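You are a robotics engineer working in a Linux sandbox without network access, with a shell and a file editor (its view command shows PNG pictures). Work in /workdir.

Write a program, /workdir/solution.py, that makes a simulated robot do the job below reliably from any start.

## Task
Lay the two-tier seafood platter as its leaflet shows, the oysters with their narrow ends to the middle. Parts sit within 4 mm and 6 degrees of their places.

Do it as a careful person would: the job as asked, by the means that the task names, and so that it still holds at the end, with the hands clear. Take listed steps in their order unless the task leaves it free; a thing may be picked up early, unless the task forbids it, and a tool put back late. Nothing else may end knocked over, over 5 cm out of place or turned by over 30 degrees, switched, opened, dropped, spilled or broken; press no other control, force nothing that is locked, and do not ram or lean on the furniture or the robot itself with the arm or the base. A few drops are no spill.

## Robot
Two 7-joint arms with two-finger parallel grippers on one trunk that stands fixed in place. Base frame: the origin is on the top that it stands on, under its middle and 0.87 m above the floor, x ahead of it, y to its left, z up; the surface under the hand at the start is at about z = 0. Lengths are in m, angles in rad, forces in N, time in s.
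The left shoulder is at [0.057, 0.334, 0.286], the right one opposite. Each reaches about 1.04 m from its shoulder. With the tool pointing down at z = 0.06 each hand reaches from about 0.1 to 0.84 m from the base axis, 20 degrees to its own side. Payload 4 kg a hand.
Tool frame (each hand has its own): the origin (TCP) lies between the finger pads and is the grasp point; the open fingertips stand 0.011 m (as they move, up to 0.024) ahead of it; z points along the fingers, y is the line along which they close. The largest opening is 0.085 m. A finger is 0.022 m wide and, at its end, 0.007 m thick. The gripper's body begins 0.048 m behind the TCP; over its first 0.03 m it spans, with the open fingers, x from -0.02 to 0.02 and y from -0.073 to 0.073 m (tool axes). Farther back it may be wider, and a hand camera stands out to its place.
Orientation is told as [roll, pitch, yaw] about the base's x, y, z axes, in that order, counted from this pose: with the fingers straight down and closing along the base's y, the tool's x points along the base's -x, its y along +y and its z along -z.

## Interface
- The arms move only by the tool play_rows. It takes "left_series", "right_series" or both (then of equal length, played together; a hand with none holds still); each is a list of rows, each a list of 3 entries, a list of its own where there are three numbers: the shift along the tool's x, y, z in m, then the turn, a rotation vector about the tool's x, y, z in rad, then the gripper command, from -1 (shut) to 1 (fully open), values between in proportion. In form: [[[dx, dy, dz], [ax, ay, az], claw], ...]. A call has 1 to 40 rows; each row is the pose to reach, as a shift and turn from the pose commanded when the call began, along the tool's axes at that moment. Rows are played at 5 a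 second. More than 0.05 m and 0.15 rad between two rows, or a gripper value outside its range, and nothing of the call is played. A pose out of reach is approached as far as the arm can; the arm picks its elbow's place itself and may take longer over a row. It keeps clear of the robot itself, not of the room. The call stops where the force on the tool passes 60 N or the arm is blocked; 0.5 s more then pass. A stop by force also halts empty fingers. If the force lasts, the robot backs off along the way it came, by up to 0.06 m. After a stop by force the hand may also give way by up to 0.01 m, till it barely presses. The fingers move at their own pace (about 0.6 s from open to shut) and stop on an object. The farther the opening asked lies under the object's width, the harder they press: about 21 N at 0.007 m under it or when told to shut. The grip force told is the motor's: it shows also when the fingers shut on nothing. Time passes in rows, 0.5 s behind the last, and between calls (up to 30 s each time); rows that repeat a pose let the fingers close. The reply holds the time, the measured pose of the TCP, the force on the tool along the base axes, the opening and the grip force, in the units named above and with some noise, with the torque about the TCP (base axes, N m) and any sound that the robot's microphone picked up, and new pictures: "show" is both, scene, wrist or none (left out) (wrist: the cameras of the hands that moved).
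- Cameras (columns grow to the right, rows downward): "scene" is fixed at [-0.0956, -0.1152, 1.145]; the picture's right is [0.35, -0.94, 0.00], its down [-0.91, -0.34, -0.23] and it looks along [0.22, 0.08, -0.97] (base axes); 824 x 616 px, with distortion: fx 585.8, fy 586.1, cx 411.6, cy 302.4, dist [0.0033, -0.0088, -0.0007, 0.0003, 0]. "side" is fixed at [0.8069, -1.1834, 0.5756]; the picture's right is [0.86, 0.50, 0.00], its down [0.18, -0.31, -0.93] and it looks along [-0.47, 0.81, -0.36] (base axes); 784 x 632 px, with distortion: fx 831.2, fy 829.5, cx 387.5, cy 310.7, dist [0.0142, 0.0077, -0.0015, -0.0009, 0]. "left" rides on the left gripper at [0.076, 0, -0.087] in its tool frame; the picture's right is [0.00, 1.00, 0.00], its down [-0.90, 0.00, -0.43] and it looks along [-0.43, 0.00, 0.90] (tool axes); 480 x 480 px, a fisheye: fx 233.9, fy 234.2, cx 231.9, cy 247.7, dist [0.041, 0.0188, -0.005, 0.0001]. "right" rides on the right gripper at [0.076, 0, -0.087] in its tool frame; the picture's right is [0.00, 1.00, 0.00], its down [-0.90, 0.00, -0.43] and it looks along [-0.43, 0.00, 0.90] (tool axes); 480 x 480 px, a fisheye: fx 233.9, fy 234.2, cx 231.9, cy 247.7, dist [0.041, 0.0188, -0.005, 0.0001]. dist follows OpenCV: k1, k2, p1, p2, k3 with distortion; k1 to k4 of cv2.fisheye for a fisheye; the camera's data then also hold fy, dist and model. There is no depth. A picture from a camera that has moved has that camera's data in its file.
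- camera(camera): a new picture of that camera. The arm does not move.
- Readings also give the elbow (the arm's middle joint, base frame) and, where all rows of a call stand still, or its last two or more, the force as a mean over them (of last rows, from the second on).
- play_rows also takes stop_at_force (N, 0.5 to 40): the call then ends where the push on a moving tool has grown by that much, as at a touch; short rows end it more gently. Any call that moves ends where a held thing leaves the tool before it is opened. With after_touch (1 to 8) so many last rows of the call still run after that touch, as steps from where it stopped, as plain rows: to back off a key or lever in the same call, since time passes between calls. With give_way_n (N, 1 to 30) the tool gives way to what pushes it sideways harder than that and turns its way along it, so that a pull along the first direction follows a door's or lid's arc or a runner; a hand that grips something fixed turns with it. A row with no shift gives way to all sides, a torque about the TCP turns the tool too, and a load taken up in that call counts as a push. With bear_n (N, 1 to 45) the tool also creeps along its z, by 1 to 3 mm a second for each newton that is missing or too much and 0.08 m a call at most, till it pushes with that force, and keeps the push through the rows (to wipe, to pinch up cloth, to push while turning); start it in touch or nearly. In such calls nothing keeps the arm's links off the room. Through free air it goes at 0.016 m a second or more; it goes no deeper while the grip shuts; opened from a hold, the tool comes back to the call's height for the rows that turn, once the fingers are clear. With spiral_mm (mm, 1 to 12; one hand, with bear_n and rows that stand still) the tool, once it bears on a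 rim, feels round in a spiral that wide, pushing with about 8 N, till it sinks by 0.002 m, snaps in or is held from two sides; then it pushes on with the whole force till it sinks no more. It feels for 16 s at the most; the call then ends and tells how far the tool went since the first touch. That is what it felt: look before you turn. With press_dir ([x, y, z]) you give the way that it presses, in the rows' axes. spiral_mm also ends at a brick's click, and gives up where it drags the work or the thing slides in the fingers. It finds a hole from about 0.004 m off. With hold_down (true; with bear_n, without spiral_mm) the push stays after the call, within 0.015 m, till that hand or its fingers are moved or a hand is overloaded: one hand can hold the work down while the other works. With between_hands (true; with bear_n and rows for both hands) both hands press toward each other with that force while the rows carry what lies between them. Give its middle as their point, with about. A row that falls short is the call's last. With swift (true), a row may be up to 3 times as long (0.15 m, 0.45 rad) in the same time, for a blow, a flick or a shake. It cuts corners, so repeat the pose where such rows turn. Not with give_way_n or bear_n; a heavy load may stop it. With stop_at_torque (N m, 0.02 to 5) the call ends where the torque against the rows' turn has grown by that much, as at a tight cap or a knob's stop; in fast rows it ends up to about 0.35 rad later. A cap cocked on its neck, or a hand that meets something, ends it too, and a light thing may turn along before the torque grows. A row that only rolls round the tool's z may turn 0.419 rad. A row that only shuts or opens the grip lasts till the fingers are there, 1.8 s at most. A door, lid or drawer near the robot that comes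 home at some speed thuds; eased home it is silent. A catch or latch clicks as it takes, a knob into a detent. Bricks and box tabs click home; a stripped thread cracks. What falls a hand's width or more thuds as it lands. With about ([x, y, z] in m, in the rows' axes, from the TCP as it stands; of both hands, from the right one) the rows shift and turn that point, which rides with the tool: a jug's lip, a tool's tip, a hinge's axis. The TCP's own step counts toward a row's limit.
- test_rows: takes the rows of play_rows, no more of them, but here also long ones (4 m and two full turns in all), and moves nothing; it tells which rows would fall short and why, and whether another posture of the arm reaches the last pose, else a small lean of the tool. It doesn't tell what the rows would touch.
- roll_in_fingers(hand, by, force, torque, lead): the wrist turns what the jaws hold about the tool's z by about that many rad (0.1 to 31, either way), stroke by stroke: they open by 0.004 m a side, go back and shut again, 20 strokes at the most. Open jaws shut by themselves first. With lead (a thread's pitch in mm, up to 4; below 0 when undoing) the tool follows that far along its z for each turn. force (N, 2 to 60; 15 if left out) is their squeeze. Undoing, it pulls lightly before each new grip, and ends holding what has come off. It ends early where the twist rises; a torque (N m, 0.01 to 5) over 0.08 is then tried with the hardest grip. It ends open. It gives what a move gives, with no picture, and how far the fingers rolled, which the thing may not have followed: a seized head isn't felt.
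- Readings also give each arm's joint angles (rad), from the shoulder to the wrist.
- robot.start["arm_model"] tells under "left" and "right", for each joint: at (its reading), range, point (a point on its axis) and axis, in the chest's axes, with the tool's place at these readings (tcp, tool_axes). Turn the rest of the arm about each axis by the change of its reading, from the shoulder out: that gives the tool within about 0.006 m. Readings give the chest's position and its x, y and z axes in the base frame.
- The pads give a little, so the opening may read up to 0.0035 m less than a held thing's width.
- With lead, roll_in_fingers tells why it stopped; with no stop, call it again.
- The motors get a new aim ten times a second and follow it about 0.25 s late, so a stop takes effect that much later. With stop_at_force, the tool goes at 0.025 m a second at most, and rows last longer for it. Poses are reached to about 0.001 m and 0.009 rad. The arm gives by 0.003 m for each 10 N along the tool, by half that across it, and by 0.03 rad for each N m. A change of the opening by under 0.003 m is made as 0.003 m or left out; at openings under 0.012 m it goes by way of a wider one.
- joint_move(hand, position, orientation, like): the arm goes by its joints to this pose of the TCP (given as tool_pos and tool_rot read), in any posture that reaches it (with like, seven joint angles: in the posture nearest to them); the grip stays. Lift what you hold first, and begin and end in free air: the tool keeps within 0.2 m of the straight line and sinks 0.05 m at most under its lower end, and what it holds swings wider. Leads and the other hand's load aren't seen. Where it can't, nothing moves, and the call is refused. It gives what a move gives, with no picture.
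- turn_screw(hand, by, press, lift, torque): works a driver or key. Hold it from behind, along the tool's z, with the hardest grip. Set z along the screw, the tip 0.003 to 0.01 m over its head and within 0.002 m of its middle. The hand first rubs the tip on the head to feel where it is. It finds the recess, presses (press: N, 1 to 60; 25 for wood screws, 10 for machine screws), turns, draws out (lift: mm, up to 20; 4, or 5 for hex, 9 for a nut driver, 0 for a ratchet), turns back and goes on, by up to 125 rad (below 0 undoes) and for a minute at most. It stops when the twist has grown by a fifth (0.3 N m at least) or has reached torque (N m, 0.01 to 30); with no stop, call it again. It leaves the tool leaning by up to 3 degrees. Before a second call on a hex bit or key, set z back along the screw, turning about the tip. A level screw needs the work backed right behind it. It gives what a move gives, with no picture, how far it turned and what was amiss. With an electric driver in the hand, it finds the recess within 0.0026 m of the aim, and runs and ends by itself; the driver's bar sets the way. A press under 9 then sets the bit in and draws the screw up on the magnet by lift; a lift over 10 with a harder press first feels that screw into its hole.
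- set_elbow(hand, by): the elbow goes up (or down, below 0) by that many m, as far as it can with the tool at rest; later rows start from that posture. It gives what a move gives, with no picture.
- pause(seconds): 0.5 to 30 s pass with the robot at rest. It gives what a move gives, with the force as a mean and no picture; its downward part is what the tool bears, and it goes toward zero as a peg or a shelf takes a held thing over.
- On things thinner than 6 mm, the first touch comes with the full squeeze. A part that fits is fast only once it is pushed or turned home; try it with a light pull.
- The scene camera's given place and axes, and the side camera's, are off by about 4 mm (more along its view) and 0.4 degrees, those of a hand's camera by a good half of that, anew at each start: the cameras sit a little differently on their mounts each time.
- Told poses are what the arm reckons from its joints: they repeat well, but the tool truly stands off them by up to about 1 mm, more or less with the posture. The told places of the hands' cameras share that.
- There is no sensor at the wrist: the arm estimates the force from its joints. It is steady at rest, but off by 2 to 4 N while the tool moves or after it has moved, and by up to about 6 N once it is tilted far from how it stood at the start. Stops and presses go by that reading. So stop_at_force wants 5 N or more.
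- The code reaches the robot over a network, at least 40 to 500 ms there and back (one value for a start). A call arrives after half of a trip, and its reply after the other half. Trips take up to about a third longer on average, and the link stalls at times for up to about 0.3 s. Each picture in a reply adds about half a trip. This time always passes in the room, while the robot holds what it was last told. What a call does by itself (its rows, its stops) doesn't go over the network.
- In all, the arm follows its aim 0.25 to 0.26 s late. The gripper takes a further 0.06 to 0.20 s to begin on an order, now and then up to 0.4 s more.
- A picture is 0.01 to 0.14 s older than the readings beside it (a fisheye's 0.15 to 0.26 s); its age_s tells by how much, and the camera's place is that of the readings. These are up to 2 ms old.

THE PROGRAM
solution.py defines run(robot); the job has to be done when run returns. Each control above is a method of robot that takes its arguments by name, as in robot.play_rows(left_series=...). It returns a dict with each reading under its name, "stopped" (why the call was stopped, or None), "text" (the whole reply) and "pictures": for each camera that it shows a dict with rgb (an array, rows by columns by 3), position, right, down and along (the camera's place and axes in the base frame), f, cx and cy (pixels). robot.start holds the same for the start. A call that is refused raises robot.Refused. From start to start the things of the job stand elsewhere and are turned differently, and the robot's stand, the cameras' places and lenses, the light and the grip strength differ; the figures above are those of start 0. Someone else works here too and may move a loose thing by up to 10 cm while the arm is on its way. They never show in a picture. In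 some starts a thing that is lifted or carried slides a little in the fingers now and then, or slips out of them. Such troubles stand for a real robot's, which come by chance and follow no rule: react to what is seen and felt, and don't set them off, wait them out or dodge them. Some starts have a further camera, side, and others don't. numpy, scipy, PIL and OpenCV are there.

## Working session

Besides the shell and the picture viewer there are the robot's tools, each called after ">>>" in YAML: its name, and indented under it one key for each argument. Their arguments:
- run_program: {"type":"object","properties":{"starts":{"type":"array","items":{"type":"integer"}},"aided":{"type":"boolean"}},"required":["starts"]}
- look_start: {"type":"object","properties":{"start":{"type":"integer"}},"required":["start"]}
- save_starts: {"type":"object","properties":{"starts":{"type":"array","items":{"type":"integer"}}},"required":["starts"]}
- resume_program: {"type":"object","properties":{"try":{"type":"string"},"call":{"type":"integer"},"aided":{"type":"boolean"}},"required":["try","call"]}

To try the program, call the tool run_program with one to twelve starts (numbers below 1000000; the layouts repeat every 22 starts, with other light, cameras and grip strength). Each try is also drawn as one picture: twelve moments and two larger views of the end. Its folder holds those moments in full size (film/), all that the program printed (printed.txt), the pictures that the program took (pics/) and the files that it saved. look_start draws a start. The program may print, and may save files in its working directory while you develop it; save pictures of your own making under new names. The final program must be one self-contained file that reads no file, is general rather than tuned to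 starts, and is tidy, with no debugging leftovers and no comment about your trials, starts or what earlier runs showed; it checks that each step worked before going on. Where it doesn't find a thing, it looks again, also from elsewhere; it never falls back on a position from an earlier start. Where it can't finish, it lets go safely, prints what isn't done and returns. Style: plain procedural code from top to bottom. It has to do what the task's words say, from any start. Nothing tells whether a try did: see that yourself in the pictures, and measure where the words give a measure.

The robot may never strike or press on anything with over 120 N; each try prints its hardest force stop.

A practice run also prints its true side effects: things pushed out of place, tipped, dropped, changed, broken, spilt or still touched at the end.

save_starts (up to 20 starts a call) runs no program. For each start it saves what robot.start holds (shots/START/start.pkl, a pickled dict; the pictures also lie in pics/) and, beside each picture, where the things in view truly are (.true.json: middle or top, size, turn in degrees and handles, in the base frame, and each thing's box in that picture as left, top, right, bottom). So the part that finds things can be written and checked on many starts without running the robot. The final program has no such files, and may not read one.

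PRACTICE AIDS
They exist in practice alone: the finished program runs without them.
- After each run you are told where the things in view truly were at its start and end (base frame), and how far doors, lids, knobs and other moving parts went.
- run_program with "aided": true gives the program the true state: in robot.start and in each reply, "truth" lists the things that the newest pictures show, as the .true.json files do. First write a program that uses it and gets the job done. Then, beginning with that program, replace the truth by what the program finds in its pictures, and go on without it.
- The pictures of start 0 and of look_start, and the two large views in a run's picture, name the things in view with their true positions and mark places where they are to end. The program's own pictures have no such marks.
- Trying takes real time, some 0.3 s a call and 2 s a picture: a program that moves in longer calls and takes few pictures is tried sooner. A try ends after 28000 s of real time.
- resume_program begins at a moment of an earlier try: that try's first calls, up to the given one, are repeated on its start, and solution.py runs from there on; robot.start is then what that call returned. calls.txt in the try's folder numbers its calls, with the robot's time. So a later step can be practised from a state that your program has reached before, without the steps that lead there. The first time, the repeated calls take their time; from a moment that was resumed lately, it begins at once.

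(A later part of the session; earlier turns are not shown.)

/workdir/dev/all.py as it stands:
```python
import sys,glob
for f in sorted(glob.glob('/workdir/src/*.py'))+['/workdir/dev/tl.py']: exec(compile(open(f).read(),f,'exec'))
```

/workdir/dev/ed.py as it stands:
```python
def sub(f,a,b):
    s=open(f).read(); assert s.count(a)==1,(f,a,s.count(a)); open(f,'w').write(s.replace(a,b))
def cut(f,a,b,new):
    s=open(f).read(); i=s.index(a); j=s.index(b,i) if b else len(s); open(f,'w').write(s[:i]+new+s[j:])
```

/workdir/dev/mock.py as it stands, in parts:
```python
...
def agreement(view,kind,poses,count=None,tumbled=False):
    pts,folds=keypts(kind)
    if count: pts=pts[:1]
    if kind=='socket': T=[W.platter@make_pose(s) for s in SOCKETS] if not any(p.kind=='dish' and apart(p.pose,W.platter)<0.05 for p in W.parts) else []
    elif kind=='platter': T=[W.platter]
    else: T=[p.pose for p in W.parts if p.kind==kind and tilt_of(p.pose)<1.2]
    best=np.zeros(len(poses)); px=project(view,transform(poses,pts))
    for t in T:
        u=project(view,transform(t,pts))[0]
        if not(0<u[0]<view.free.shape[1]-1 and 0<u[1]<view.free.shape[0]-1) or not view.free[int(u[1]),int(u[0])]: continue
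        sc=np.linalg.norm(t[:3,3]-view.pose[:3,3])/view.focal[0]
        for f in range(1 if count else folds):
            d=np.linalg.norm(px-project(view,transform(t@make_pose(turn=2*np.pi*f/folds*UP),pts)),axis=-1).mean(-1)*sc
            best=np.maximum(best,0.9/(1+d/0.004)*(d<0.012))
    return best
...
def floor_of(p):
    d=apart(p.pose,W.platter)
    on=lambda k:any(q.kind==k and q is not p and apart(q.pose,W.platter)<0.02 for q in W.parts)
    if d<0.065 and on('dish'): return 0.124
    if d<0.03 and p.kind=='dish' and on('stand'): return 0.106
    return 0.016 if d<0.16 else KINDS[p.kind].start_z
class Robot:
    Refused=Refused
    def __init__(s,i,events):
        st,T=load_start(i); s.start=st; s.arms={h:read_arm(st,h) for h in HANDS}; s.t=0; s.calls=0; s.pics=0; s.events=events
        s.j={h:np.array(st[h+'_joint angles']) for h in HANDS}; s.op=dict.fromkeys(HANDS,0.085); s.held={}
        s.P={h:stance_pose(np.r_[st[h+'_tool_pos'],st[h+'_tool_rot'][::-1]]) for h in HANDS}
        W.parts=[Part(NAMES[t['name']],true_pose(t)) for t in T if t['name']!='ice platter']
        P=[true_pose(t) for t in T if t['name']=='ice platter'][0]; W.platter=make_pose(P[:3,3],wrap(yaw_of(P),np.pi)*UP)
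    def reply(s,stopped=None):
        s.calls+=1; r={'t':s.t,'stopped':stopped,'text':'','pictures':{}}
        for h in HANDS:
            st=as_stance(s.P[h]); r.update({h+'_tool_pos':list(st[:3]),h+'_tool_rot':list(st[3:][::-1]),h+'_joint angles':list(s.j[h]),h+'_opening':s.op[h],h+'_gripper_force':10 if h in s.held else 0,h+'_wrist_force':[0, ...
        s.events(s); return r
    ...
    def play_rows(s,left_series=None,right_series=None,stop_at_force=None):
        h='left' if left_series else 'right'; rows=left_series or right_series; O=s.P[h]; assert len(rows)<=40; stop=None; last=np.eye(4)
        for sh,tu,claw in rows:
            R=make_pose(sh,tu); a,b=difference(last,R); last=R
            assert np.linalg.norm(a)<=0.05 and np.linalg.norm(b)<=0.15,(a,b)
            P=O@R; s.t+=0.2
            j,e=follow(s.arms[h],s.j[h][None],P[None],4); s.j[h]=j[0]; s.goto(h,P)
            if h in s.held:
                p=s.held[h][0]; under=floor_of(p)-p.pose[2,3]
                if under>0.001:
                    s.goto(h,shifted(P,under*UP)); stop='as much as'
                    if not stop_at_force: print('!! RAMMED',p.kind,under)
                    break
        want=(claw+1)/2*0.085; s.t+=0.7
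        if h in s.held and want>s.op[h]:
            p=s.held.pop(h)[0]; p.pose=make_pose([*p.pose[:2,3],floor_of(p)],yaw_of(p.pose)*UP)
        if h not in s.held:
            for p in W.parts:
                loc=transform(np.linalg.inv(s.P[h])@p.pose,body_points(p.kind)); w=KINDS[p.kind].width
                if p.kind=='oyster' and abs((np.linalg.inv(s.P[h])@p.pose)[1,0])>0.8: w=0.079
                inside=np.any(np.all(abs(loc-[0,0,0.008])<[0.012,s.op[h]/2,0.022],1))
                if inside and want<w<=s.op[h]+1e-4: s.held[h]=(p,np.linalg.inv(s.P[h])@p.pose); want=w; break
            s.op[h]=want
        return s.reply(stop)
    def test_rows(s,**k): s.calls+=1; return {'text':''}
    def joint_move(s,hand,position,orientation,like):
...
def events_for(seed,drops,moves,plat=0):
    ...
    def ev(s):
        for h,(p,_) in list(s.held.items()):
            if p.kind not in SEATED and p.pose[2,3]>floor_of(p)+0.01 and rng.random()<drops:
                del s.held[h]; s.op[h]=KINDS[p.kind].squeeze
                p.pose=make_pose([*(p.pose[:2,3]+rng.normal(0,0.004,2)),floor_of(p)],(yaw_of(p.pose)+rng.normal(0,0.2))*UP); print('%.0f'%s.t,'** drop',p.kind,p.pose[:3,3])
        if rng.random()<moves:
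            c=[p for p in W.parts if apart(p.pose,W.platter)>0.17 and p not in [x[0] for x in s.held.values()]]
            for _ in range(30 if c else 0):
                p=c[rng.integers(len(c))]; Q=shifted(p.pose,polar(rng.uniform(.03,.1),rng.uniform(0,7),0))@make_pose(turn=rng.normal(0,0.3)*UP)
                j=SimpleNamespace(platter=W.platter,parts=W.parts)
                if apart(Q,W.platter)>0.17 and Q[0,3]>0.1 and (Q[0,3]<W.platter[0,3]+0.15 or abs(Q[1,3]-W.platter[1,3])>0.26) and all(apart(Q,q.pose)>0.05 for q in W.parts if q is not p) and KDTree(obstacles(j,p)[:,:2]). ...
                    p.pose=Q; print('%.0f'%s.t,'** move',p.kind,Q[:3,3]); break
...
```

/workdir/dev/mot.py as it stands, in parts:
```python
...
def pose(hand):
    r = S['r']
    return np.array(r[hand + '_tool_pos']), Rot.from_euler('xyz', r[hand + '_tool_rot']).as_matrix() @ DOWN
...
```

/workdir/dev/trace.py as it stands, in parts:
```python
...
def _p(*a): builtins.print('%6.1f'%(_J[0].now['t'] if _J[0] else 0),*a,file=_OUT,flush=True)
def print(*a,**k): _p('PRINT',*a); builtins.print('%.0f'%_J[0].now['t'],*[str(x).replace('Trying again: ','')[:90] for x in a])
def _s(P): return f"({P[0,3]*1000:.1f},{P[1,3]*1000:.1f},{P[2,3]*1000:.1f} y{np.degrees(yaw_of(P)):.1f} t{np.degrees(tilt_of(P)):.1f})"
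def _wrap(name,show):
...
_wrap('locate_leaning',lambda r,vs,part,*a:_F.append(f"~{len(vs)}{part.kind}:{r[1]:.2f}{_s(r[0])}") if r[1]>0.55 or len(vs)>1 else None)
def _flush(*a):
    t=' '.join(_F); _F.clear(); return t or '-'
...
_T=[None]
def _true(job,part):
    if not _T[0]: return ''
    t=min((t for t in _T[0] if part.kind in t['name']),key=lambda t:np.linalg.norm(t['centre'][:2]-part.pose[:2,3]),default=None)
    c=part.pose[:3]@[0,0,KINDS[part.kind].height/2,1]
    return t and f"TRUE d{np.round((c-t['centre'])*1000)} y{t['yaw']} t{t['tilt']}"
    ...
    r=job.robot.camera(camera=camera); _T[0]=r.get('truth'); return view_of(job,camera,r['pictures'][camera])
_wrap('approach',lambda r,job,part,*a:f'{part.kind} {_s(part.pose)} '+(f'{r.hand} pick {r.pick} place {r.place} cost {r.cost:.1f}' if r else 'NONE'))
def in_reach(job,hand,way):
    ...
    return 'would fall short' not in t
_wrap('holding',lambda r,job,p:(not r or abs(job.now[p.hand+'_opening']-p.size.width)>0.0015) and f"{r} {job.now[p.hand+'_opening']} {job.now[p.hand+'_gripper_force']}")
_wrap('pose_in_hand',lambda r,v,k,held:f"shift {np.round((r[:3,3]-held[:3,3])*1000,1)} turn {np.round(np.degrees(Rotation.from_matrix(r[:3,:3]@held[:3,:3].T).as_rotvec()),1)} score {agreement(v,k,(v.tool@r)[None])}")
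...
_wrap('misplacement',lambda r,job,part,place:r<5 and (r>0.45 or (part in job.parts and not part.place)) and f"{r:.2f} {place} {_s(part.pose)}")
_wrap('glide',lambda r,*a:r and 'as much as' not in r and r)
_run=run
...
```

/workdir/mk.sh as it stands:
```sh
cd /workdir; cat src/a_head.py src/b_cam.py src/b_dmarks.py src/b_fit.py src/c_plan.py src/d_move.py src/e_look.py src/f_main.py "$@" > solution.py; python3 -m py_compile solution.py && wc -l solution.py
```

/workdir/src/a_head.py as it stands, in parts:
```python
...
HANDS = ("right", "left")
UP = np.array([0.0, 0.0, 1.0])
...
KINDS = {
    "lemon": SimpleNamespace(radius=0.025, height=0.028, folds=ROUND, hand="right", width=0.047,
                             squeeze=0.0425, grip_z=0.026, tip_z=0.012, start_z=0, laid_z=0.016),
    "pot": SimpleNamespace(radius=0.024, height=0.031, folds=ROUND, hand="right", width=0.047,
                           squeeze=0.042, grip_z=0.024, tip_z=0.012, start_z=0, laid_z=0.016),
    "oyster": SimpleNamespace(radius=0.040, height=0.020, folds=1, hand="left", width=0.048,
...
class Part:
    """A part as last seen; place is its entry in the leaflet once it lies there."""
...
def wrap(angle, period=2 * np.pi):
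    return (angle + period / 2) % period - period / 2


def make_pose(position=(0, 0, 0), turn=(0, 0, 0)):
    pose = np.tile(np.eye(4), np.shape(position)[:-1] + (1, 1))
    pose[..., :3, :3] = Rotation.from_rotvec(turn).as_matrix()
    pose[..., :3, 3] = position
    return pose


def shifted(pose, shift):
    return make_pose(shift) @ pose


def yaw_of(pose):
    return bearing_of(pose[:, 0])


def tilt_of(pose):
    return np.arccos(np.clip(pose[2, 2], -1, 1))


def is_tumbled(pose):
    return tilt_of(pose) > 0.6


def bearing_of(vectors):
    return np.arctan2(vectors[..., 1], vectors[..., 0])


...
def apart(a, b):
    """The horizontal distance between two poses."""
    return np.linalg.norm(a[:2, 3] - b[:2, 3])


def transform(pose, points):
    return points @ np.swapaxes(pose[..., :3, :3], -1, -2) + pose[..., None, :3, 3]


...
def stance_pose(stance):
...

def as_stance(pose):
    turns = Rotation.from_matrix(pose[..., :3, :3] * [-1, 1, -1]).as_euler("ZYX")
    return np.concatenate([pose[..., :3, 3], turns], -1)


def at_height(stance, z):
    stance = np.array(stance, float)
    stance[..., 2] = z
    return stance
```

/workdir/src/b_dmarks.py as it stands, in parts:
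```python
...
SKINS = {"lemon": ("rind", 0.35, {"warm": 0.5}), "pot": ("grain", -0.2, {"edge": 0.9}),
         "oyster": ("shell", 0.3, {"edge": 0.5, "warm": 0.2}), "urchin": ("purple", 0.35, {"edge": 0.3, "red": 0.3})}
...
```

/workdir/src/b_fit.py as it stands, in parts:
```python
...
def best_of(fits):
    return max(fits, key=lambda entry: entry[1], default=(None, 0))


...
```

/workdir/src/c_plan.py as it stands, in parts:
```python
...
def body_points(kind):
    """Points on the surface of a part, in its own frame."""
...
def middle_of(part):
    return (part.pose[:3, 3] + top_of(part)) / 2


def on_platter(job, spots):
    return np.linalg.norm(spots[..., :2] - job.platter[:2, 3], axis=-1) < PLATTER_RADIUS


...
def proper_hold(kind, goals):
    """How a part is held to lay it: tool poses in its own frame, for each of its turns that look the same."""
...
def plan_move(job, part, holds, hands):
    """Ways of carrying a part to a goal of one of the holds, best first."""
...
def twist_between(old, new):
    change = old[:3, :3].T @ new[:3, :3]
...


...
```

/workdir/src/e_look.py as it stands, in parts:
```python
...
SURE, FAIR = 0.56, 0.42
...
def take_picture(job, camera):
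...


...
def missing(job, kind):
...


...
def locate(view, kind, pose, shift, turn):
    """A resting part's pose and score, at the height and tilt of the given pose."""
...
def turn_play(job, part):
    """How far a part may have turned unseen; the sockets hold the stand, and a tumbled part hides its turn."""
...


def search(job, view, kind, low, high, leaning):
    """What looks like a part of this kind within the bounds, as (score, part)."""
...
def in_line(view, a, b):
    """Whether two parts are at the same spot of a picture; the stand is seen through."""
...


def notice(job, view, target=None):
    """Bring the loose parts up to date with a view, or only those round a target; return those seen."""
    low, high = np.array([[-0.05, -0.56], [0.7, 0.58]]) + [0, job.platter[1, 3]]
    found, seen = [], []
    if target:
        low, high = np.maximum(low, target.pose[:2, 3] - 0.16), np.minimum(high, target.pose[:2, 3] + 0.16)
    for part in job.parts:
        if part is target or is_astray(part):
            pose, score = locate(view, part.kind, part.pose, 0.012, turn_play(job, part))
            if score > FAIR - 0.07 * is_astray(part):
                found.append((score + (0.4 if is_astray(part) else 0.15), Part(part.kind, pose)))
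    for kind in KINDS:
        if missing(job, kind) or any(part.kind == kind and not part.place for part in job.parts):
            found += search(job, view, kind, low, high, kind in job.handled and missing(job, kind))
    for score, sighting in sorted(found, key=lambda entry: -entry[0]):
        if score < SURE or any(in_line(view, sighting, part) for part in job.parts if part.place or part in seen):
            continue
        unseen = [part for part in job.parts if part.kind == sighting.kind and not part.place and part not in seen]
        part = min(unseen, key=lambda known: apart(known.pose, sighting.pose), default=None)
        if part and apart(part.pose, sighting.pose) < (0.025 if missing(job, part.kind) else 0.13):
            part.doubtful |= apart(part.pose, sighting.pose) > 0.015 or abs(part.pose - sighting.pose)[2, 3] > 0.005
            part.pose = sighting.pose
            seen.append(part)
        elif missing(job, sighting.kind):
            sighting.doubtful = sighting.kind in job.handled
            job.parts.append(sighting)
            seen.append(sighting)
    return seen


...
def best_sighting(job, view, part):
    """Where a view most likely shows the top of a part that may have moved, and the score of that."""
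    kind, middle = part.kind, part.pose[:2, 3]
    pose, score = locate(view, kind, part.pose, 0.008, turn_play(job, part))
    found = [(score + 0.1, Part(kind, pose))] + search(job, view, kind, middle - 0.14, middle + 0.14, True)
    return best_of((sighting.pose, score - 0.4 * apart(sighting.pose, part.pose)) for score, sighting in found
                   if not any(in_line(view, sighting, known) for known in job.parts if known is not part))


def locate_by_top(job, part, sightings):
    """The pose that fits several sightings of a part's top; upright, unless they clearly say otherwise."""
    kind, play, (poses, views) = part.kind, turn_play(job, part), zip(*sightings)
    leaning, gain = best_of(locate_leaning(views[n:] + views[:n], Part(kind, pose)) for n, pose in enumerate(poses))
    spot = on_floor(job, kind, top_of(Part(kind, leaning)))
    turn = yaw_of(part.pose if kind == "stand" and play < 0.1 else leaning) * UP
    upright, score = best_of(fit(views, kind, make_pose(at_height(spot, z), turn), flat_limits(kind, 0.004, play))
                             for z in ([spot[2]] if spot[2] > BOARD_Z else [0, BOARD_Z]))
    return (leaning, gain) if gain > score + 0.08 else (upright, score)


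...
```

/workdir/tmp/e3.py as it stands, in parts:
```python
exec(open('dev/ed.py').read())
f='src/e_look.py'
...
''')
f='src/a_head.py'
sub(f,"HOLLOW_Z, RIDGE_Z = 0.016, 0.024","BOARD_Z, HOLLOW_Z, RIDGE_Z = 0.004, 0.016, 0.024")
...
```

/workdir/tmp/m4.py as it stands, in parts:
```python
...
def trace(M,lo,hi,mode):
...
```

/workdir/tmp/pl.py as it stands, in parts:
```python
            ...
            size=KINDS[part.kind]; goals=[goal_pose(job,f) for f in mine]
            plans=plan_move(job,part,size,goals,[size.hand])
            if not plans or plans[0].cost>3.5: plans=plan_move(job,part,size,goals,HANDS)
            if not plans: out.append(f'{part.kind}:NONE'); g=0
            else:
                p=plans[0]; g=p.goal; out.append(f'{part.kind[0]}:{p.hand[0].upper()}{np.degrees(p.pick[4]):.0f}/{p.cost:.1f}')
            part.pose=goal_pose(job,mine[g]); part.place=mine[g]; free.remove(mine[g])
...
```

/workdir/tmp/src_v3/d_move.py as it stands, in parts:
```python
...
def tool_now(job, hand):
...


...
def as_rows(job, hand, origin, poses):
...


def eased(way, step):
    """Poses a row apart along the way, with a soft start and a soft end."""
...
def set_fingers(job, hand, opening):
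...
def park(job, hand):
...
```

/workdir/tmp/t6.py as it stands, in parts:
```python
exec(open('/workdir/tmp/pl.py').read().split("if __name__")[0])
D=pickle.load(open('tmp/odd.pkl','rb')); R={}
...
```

```bash
cd /workdir && python3 - <<'E'
exec(open('dev/ed.py').read())
cut('src/a_head.py','def as_stance','def at_height','''def as_stance(pose):
    yaw = bearing_of(-pose[..., 0])
    pitch = np.arcsin(np.clip(pose[..., 2, 0], -1, 1))
    roll = np.arctan2(pose[..., 2, 1], -pose[..., 2, 2])
    return np.concatenate([pose[..., :3, 3], np.stack([yaw, pitch, roll], -1)], -1)


''')
sub('dev/trace.py','p.size.width','p.hold.width')
sub('dev/trace.py',"def _flush(*a):","_wrap('locate_tumbled',lambda r,job,part,vs:f'{part.kind}:{r[1]:.2f}{_s(r[0])} {_true(job,Part(part.kind,r[0]))}')\n_wrap('locate_by_top',lambda r,job,part,vs:f'{len(vs)} {part.kind}:{r[1]:.2f}{_s(r[0])}')\ndef _flush(*a):")
sub('dev/trace.py',"cost {r.cost:.1f}'","cost {r.cost:.1f} w{r.hold.width*1000:.0f} gt{np.degrees(tilt_of(r.goal)):.0f}'")
sub('dev/trace.py',"_wrap('glide',","_wrap('spot_platter',lambda r,vs:r[1] and f'{r[1]:.2f} {(r[0]-_J[0].platter)[:2,3]*1000} {np.degrees(wrap(twist_between(_J[0].platter,r[0]),np.pi)):.2f}')\n_wrap('take_hold',lambda r,job,part,p:f\"{part.kind} {job.opening[p.hand]*1000:.1f} {job.now[p.hand+'_opening']} {job.now[p.hand+'_gripper_force']} {_true(job,part)}\")\n_wrap('glide',")
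f='dev/mock.py'
sub(f,"    if count: pts=pts[:1]\n","    if tumbled and kind in SKINS: pts=np.vstack([[0,0,KINDS[kind].height/2]]*2+[pts])\n    if count: pts=pts[:1]\n")
sub(f,"p.kind==kind and tilt_of(p.pose)<1.2]","p.kind==kind and (tumbled or tilt_of(p.pose)<0.9)]")
sub(f,"under=floor_of(p)-p.pose[2,3]","under=floor_of(p)-transform(p.pose,body_points(p.kind))[:,2].min()")
sub(f,"p=s.held.pop(h)[0]; p.pose=make_pose([*p.pose[:2,3],floor_of(p)],yaw_of(p.pose)*UP)","p=s.held.pop(h)[0]; settle(p,tilt_of(p.pose)<1.2)")
sub(f,"class Robot:","""def settle(p,upright):
    if upright: p.pose=make_pose(middle_of(p),yaw_of(p.pose)*UP)
    p.pose=shifted(p.pose,(floor_of(p)-transform(p.pose,body_points(p.kind))[:,2].min())*UP)
class Robot:""")
sub(f,"                if p.kind=='oyster' and abs((np.linalg.inv(s.P[h])@p.pose)[1,0])>0.8: w=0.079\n","                if p.kind in SKINS: w=np.ptp(loc[:,1])-0.001\n")
sub(f,"s.op[h]=KINDS[p.kind].squeeze\n","s.op[h]-=0.02\n")
sub(f,"; print('%.0f'%s.t,'** drop',p.kind,p.pose[:3,3])","\n                t=rng.choice([0,0,0.4,0.8,1.3,np.pi]); p.pose=p.pose@make_pose(turn=[t,0,0]); settle(p,0); print('%.0f'%s.t,'** drop',p.kind,p.pose[:3,3],t)")
sub(f,"and p.pose[2,3]>floor_of(p)+0.01","and tilt_of(p.pose)<0.1 and p.pose[2,3]>floor_of(p)+0.01")
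f='tmp/pl.py'
sub(f,"plan_move(job,part,size,goals,[size.hand])","plan_move(job,part,[proper_hold(part.kind,goals)],[size.hand])")
sub(f,"plan_move(job,part,size,goals,HANDS)","plan_move(job,part,[proper_hold(part.kind,goals)],HANDS)")
sub(f,"g=p.goal;","g=np.argmin([apart(p.goal,q) for q in goals]);")
E
export OMP_NUM_THREADS=1; python3 - <<'E'
exec(open('/workdir/dev/all.py').read())
s=np.random.default_rng(0).uniform(-1.4,1.4,(50,6))*[1,1,1,2,1,2]; print(abs(as_stance(stance_pose(s))-s).max(), as_stance(stance_pose(s[0]))-s[0])
E
(TRACE=trace python3 dev/mock.py 0.06 0.003 5 6 > tmp/m0.txt 2>&1 &) ; python3 tmp/pl.py $(seq 0 21); sleep 45; cat tmp/m0.txt
```

```text
8.326672684688674e-16 [0. 0. 0. 0. 0. 0.]
0 l:R33/2.0 l:R33/2.0 p:R15/0.6 p:R0/0.1 o:L21/1.8 o:L21/2.5 o:L15/1.6 o:L0/1.6 o:L0/2.0 o:L0/2.0 s:R0/0.3 d:R0/0.4 u:L0/0.2 u:L0/0.2 u:L0/0.4 4s
1 l:R51/3.0 l:R8/0.6 p:R0/0.1 p:R0/0.1 o:L0/0.8 o:L0/1.5 o:L0/1.5 o:L0/1.8 o:L0/2.2 o:L0/2.1 s:R0/0.3 d:R0/0.4 u:L0/2.4 u:L0/1.5 u:L0/0.2 4s
2 p:R51/5.7 p:R15/0.5 l:R-8/0.7 l:R0/0.2 o:L21/2.6 o:L21/2.7 o:L15/2.0 o:L0/0.8 o:L0/2.0 o:L0/1.8 s:R0/0.3 d:R0/0.4 u:L0/0.2 u:L0/0.2 u:L0/0.5 4s
3 l:R33/1.7 p:R0/0.0 p:R0/0.1 l:R15/1.0 o:L15/1.7 o:L8/1.0 o:L0/0.7 o:L0/1.5 o:L0/2.0 o:L0/1.8 s:R0/0.3 d:R0/0.4 u:L0/0.3 u:L0/0.3 u:L0/0.5 4s
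4 p:R39/2.2 l:R27/1.3 l:R21/1.2 p:R0/0.1 o:L0/1.5 o:L0/1.7 o:L8/1.5 o:L0/2.0 o:L0/1.8 o:L0/2.1 s:R15/0.9 d:R0/0.4 u:L8/0.5 u:L0/0.5 u:L0/0.4 3s
5 l:L-8/3.7 l:R33/1.4 p:R8/0.4 p:R0/0.1 o:L21/2.1 o:L15/2.2 o:L8/2.1 o:L0/1.0 o:L0/2.0 o:L0/1.9 s:R0/0.3 d:R0/0.4 u:L0/0.2 u:L0/0.2 u:L0/0.4 6s
6 l:R27/1.7 p:R21/1.0 l:R-15/2.5 p:R0/0.1 o:L15/1.7 o:L15/2.4 o:L8/1.0 o:L0/1.9 o:L0/2.3 o:L8/1.5 s:R0/0.3 d:R0/0.4 u:L0/0.2 u:L0/0.2 u:L0/0.4 4s
7 p:R15/0.6 l:R0/0.1 l:R0/0.0 p:R0/0.1 o:L-21/3.4 o:L21/1.8 o:L21/1.9 o:L0/2.0 o:L8/1.6 o:L0/2.1 s:R21/1.2 d:R0/0.4 u:L0/0.2 u:L0/0.2 u:L0/0.5 3s
8 l:R33/1.9 p:R27/1.4 l:R0/0.1 p:R0/0.4 o:L-8/2.1 o:L15/1.7 o:L0/0.9 o:L0/2.1 o:L0/2.1 o:L8/1.6 s:R0/0.3 d:R0/0.4 u:L0/1.8 u:L0/2.9 u:L0/0.3 4s
9 p:R8/0.4 p:R0/0.0 l:R0/0.1 l:R0/0.2 o:L-15/2.6 o:L15/1.2 o:L0/0.6 o:L0/2.4 o:L0/1.6 o:L8/2.1 s:R15/0.9 d:R0/0.4 u:L0/0.2 u:L0/0.2 u:L0/0.5 5s
10 l:R21/1.1 p:R8/0.3 l:R0/0.1 p:R0/0.1 o:L15/1.6 o:L8/1.6 o:L15/1.3 o:L0/2.1 o:L8/1.7 o:L0/1.8 s:R21/1.2 d:R0/0.4 u:L0/0.2 u:L0/0.2 u:L0/0.4 4s
11 l:R33/2.0 p:R15/1.1 p:R8/0.5 l:R0/0.1 o:L15/1.8 o:L15/1.4 o:L15/1.7 o:L8/1.9 o:L0/1.8 o:L0/2.1 s:R0/0.3 d:R0/1.8 u:L0/0.3 u:L8/0.3 u:L0/0.5 4s
12 l:R33/1.7 l:R8/0.5 p:R0/0.2 p:R0/0.1 o:L15/2.5 o:L15/1.3 o:L0/0.5 o:L0/2.4 o:L0/1.8 o:L8/2.2 s:R0/0.3 d:R0/0.4 u:L0/0.3 u:L0/0.2 u:L0/0.5 4s
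13 l:R33/1.6 l:R33/1.6 p:R39/1.5 p:R0/0.1 o:L-21/2.8 o:L21/2.4 o:L8/2.1 o:L0/1.0 o:L0/2.0 o:L0/2.0 s:R0/0.3 d:R0/0.4 u:L0/0.2 u:L0/0.2 u:L0/0.4 3s
14 l:R39/2.1 p:R8/0.3 l:R0/0.1 p:R27/3.9 o:L27/2.3 o:L21/2.3 o:L15/2.6 o:L0/2.0 o:L0/1.6 o:L0/2.0 s:R0/0.3 d:R0/0.4 u:L0/0.2 u:L0/0.2 u:L0/0.4 4s
15 l:R27/1.7 p:R21/1.4 l:R15/0.8 p:R0/0.1 o:L15/1.7 o:L15/1.4 o:L15/1.7 o:L8/1.9 o:L0/1.8 o:L0/2.1 s:R0/0.3 d:R0/0.4 u:L0/0.3 u:L0/0.2 u:L0/0.6 5s
16 l:R27/1.4 p:R8/0.8 l:R8/0.5 p:R0/0.1 o:L21/2.2 o:L15/2.2 o:L8/1.4 o:L0/1.0 o:L0/2.1 o:L0/2.0 s:R15/1.0 d:R0/0.4 u:L0/0.2 u:L0/0.2 u:L0/0.4 5s
17 l:R8/0.7 l:R8/0.3 p:R0/0.2 p:R0/0.1 o:L27/2.8 o:L27/1.9 o:L15/1.2 o:L-8/2.5 o:L15/1.7 o:L0/1.7 s:R21/1.0 d:R0/0.4 u:L0/0.2 u:L0/0.2 u:L0/0.5 5s
18 l:R39/1.7 p:R8/0.5 l:R8/0.7 p:R0/0.2 o:L27/2.4 o:L15/1.7 o:L8/1.3 o:L0/2.1 o:L0/2.1 o:L8/1.6 s:R0/0.3 d:R0/0.5 u:L0/0.2 u:L0/0.3 u:L0/0.5 5s
19 p:R33/1.5 l:R21/1.4 l:R15/0.8 p:R0/0.1 o:L8/0.9 o:L8/1.4 o:L8/1.1 o:L0/1.9 o:L8/1.8 o:L0/1.8 s:R21/1.2 d:R0/0.4 u:L0/0.3 u:L0/0.2 u:L0/1.1 4s
20 p:R33/2.6 p:R33/1.2 l:R8/0.4 l:R0/0.1 o:L15/1.8 o:L8/1.4 o:L8/1.6 o:L0/2.0 o:L0/1.8 o:L0/2.1 s:R0/0.3 d:R0/0.4 u:L8/0.6 u:L8/1.1 u:L0/0.4 4s
21 l:R27/2.3 p:R27/1.1 l:R0/0.1 p:R0/1.6 o:L21/2.5 o:L27/1.9 o:L21/1.5 o:L15/2.2 o:L8/1.8 o:L0/1.8 s:R0/0.3 d:R0/0.4 u:L0/0.2 u:L0/0.2 u:L0/0.5 4s
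52 55 ** move stand [ 0.101 -0.046  0.   ]
79 79 ** drop lemon [0.404 0.15  0.025] 0.8
85 the part has slipped out
153 156 ** move lemon [ 0.254 -0.299  0.   ]
178 things round the lemon have moved
187 190 ** move lemon [0.172 0.28  0.   ]
213 215 ** drop lemon [ 0.257 -0.298  0.009] 0.8
226 the part has slipped out
266 the lemon is not where it was
335 335 ** move pot [ 0.414 -0.353  0.   ]
354 things round the pot have moved
421 the lemon is no longer there
460 the lemon is not where it was
719 719 ** drop oyster [0.229 0.101 0.036] 3.141592653589793
725 the part has slipped out
928 930 ** move oyster [0.3   0.307 0.004]
937 things round the oyster have moved
943 945 ** move stand [ 0.155 -0.081  0.   ]
1086 things round the stand have moved
1207 1209 ** drop urchin [0.292 0.054 0.128] 0.4
1209 1212 !! COLLISION left [ 0.294  0.059  0.14   3.107 -0.     0.   ]
1217 the part has slipped out
1264 the urchin is no longer there
1417 The platter is laid.
1417 == start 5 worst 0.00 calls 763 pics 223 t 1417 cpu 103
624 The platter is laid.
624 == start 6 worst 0.00 calls 335 pics 106 t 624 cpu 31
```

```bash
cd /workdir && awk '/cpu/{exit} ($1>=226 && $1<=270) || ($1>=385 && $1<=462) || ($1>1217 && $1<1270)' tmp/out.txt | grep -vE "drift|view_of|spot_platter|inspect" | cut -c1-210
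```

```text
 226.3 PRINT Trying again: the part has slipped out
 265.9 locate_tumbled lemon:-0.00(225.0,-33.7,48.0 y0.0 t180.0) 
 265.9 examine False lemon (405.0,146.3,16.0 y43.0 t0.0)  | *lemon:-0.00(405.0,146.3,16.0 y43.0 t0.0) *lemon:-0.00(405.0,146.3,16.0 y43.0 t0.0 *lemon:-0.00(405.0,146.3,16.0 y43.0 t0.0 *lemon:-0.00(405.0,146.3,1
 265.9 PRINT Trying again: the lemon is not where it was
 268.9 notice lemon:0.46(246.0,-313.3,0.0 y0.0 t0.0) ~1lemon:0.90(257.3,-296.7,12.5 y-9.5 t45.4) lemon:0.90(172.0,279.9,0.0 y0.0 t0.0) pot:0.90(279.0,-243.0,0.0 y0.0 t0.0) pot:0.90(412.0,-387.0,0.0 y0.0 t0.0) o
 268.9 notice lemon:0.47(245.5,-313.9,0.0 y0.0 t0.0) pot:0.90(279.0,-243.0,0.0 y0.0 t0.0) pot:0.90(412.0,-387.0,0.0 y0.0 t0.0) dish:0.90(492.0,-259.0,0.0 y0.0 t0.0)
 268.9 notice lemon:0.90(172.0,279.9,0.0 y0.0 t0.0) oyster:0.90(359.0,457.0,4.0 y-12.0 t0.0) oyster:0.90(257.0,478.0,4.0 y-12.0 t0.0) oyster:0.90(243.0,408.0,4.0 y-7.0 t0.0) oyster:0.90(330.0,316.0,4.0 y-17.0 t
 389.3 take_hold pot 42.0 0.04683573290107643 10 
 395.7 pose_in_hand shift [-0.  0.  0.] turn [0. 0. 0.] score [0.9]
 400.9 lower 0.0 [0, 0, 0]
 400.9 set_down *pot:0.90(332.1,-53.9,49.0 y13.0 t0.0) *pot:0.90(332.1,-53.9,16.0 y-2.0 t0.0)
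 404.7 move_part *pot:0.90(332.1,-53.9,16.0 y13.0 t0.0)
 404.7 misplacement 0.00 ('pot', 270, 0.112) (332.1,-53.9,16.0 y13.0 t0.0)
 410.2 approach lemon (203.9,250.1,0.0 y44.6 t0.0) right pick [ 0.205  0.249  0.035  2.35  -0.14   0.   ] place [ 0.268 -0.03   0.051  3.368 -0.14   0.   ] cost 1.0 w47 gt0
 411.5 notice *lemon:-0.00(203.9,250.1,0.0 y44.6 t0.0) lemon:0.90(172.0,279.9,0.0 y0.0 t0.0) oyster:0.90(344.0,386.0,4.0 y-7.0 t0.0) oyster:0.90(330.0,316.0,4.0 y-17.0 t0.0) oyster:0.90(228.0,337.0,4.0 y-17.0 t
 418.2 notice *lemon:-0.00(203.9,250.1,0.0 y44.6 t0.0) lemon:0.90(172.0,279.9,0.0 y0.0 t0.0) oyster:0.90(344.0,386.0,4.0 y-7.0 t0.0) oyster:0.90(330.0,316.0,4.0 y-17.0 t0.0)
 420.7 PRINT Trying again: the lemon is no longer there
 460.3 locate_tumbled lemon:-0.00(23.9,70.1,32.0 y0.0 t180.0) 
 460.3 examine False lemon (203.9,250.1,0.0 y44.6 t0.0)  | lemon:0.90(172.0,279.9,0.0 y0.0 t0.0) *lemon:-0.00(203.9,250.1,0.0 y44.6 t0.0 lemon:0.90(172.0,279.9,0.0 y0.0 t0.0 *lemon:-0.00(203.9,250.1,0.0 y44.6 t
 460.3 PRINT Trying again: the lemon is not where it was
1217.2 PRINT Trying again: the part has slipped out
1249.8 locate_by_top 3 urchin:0.90(291.7,54.3,127.9 y-79.0 t22.9)
1249.8 examine True urchin (291.7,54.3,127.9 y-79.0 t22.9)  | ~3urchin:0.90(291.7,54.3,127.9 y-3.4 t22.9) ~3urchin:0.90(291.7,54.3,127.9 y-3.4 t22.9 ~3urchin:0.90(291.7,54.3,127.9 y-79.0 t22.9 ~1urchin:0.64(298
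1249.8 misplacement 3.82 ('urchin', 180, 0.042) (291.7,54.3,127.9 y-79.0 t22.9)
1255.8 approach urchin (291.7,54.3,127.9 y-79.0 t22.9) left pick [0.286 0.064 0.153 3.082 0.231 0.33 ] place [0.294 0.059 0.152 2.793 0.    0.   ] cost 3.6 w45 gt0
1257.1 notice *urchin:0.90(291.7,54.3,127.9 y-79.0 t22.9) urchin:0.60(285.8,63.2,124.0 y-5.3 t0.0)
1261.0 notice *urchin:0.90(291.7,54.3,127.9 y-79.0 t22.9) urchin:0.58(248.0,28.6,16.0 y6.3 t0.0) urchin:0.59(285.6,62.9,124.0 y-7.4 t0.0)
1263.5 PRINT Trying again: the urchin is no longer there
```

```bash
cd /workdir && python3 - <<'E'
exec(open('dev/ed.py').read())
f='src/e_look.py'
cut(f,'''    if target:
        low, high''','''    for kind in KINDS:
        if missing(job, kind) or''','''    for part in filter(is_astray, job.parts):
        pose, score = locate(view, part.kind, part.pose, 0.012, turn_play(job, part))
        if score > FAIR - 0.05:
            part.pose = pose
            seen.append(part)
    if target:
        low, high = np.maximum(low, target.pose[:2, 3] - 0.16), np.minimum(high, target.pose[:2, 3] + 0.16)
        pose, score = locate(view, target.kind, target.pose, 0.012, turn_play(job, target))
        found.append((score + SURE - FAIR, Part(target.kind, pose)))
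''')
cut(f,'''    pose, score = locate(view, kind, part.pose, 0.008, turn_play(job, part))
    found = [(score + 0.1''','def locate_by_top','''    pose, score = locate(view, kind, part.pose, 0.008, turn_play(job, part))
    found = [] if is_tumbled(pose) else [(pose, score + 0.1)]
    for score, sighting in search(job, view, kind, middle - 0.14, middle + 0.14, True):
        if not any(in_line(view, sighting, known) for known in job.parts if known is not part):
            found.append((sighting.pose, score - 0.4 * apart(sighting.pose, part.pose)))
    return best_of(found)


''')
E
cat > dev/inject.py <<'E'


# ---- development: drop parts on purpose
_RNG=np.random.default_rng(); _DROP=[None]; _N=[0]
_W=np.array([1]*4+[1]*6+[1.6,1.6]+[1]*3,float)
_WHEN=set(_RNG.choice(15,3,replace=False,p=_W/_W.sum()).tolist())
_carry,_glide=carry,glide
def carry(job,part,plan):
    _DROP[0]=None; n=sum(bool(q.place) for q in job.parts)
    if n in _WHEN and on_platter(job,plan.goal[:,3]): _WHEN.remove(n); _DROP[0]=(part,plan)
    return _carry(job,part,plan)
def glide(job,hand,way,step=0.03,**o):
    if job.now['t']>2500: print('TIME'); raise SystemExit(0)
    if not _DROP[0] or len(way)<5: return _glide(job,hand,way,step,**o)
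    part,plan=_DROP[0]; _DROP[0]=None
    origin=tool_now(job,hand); poses=eased([origin,*way],step)[:40]; k=int(_RNG.integers(0,len(poses)-3))
    if part.kind in SKINS and _RNG.random()<0.6:
        st=as_stance(poses[k]); st[2]+=0.03; up=stance_pose(st); st[4]=1.05 if st[4]<0.3 else -0.6
        if part.kind=='oyster' and _RNG.random()<0.6: st[4]=0.2; st[5]=_RNG.choice([-.8,.8])
        _glide(job,hand,[*poses[:k+1:3],up]); _glide(job,hand,[stance_pose(st)]); o=job.opening[hand]
        set_fingers(job,hand,0.085); _glide(job,hand,[shifted(stance_pose(st),0.02*UP),shifted(up,0.02*UP)]); set_fingers(job,hand,o); how='tilted'
    else:
        rows=as_rows(job,hand,origin,poses[:k+3]); how='plain'
        for r in rows[k:]: r[2]=min(1,r[2]+0.5)
        job.now=job.robot.play_rows(**{hand+'_series':rows})
    at=tool_now(job,hand)
    job.now=job.robot.pause(seconds=1); job.now['stopped']='dropped on purpose'; _LAST.append((part,at,hand,how))
    return job.now['stopped']
_LAST=[]; _move_part=move_part
def move_part(job,part,plan):
    try: return _move_part(job,part,plan)
    finally:
        if _LAST:
            _,at,hand,how=_LAST.pop(); park(job,hand); take_picture(job,'scene'); T=list(_T[0] or []); take_picture(job,hand); T+=_T[0] or []
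            known=[middle_of(q) for q in job.parts if q is not part and q.kind==part.kind]
            T=[t for t in T if part.kind in t['name'] and all(np.linalg.norm(t['centre']-c)>0.012 for c in known)]
            t=min(T,key=lambda t:np.linalg.norm(t['centre'][:2]-at[:2,3]),default=None)
            print('DROP',how,part.kind,f'z{at[2,3]:.2f}',t and f"went {np.linalg.norm(t['centre'][:2]-at[:2,3])*1000:.0f} r{np.linalg.norm(t['centre'][:2]-job.platter[:2,3])*1000:.0f} z{t['centre'][2]} tilt {t['tilt']}")
E
sed -i "s/^def print(\*a,\*\*k): _p('PRINT',\*a); builtins.print/def print(*a,**k): _p('PRINT',*a); 'on purpose' in str(a[0]) or builtins.print/" dev/trace.py
export OMP_NUM_THREADS=1; (TRACE="trace" python3 dev/mock.py 0.08 0.0 9 > tmp/m1.txt 2>&1 &); TRACE="trace inject" python3 dev/mock.py 0 0 3 2>&1 | tail -20; sleep 30; cat tmp/m1.txt; sh mk.sh dev/trace.py dev/inject.py; cp -r src tmp/src_v4
```

```text
CRASH AttributeError("'Robot' object has no attribute 'pause'")
1701 solution.py
```

```bash
cd /workdir && python3 - <<'E'
exec(open('dev/ed.py').read())
sub('dev/mock.py',"    def test_rows(","    def pause(s,seconds): return s.reply()\n    def test_rows(")
E
export OMP_NUM_THREADS=1; TRACE="trace inject" python3 dev/mock.py 0 0 3 2>&1 | tail -20; cat tmp/m1.txt
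```

```text
164 DROP tilted pot z0.20 None
256 DROP tilted lemon z0.17 None
616 DROP plain dish z0.15 None
798 The platter is laid.
798 == start 3 worst 0.00 calls 433 pics 134 t 798 cpu 40
```

```bash
cd /workdir && sleep 60; cat tmp/m1.txt; pgrep -af mock.py
```

```text
143 145 ** drop lemon [ 0.314 -0.235  0.044] 3.141592653589793
145 149 !! COLLISION right [ 0.313 -0.235  0.042 -2.862  0.     0.   ]
154 the part has slipped out
570 572 ** drop oyster [ 0.311 -0.06   0.033] 1.3
572 576 !! COLLISION left [ 0.306 -0.049  0.042  2.217  0.     0.   ]
582 the part has slipped out
732 737 ** drop oyster [ 0.448 -0.234  0.036] 3.141592653589793
742 the part has slipped out
937 941 ** drop oyster [ 0.445 -0.227  0.024] 0.8
947 the part has slipped out
1206 1210 ** drop urchin [ 0.404 -0.1    0.151] 3.141592653589793
1216 the part has slipped out
1468 The platter is laid.
1468 == start 9 worst 0.00 calls 757 pics 214 t 1468 cpu 129
```

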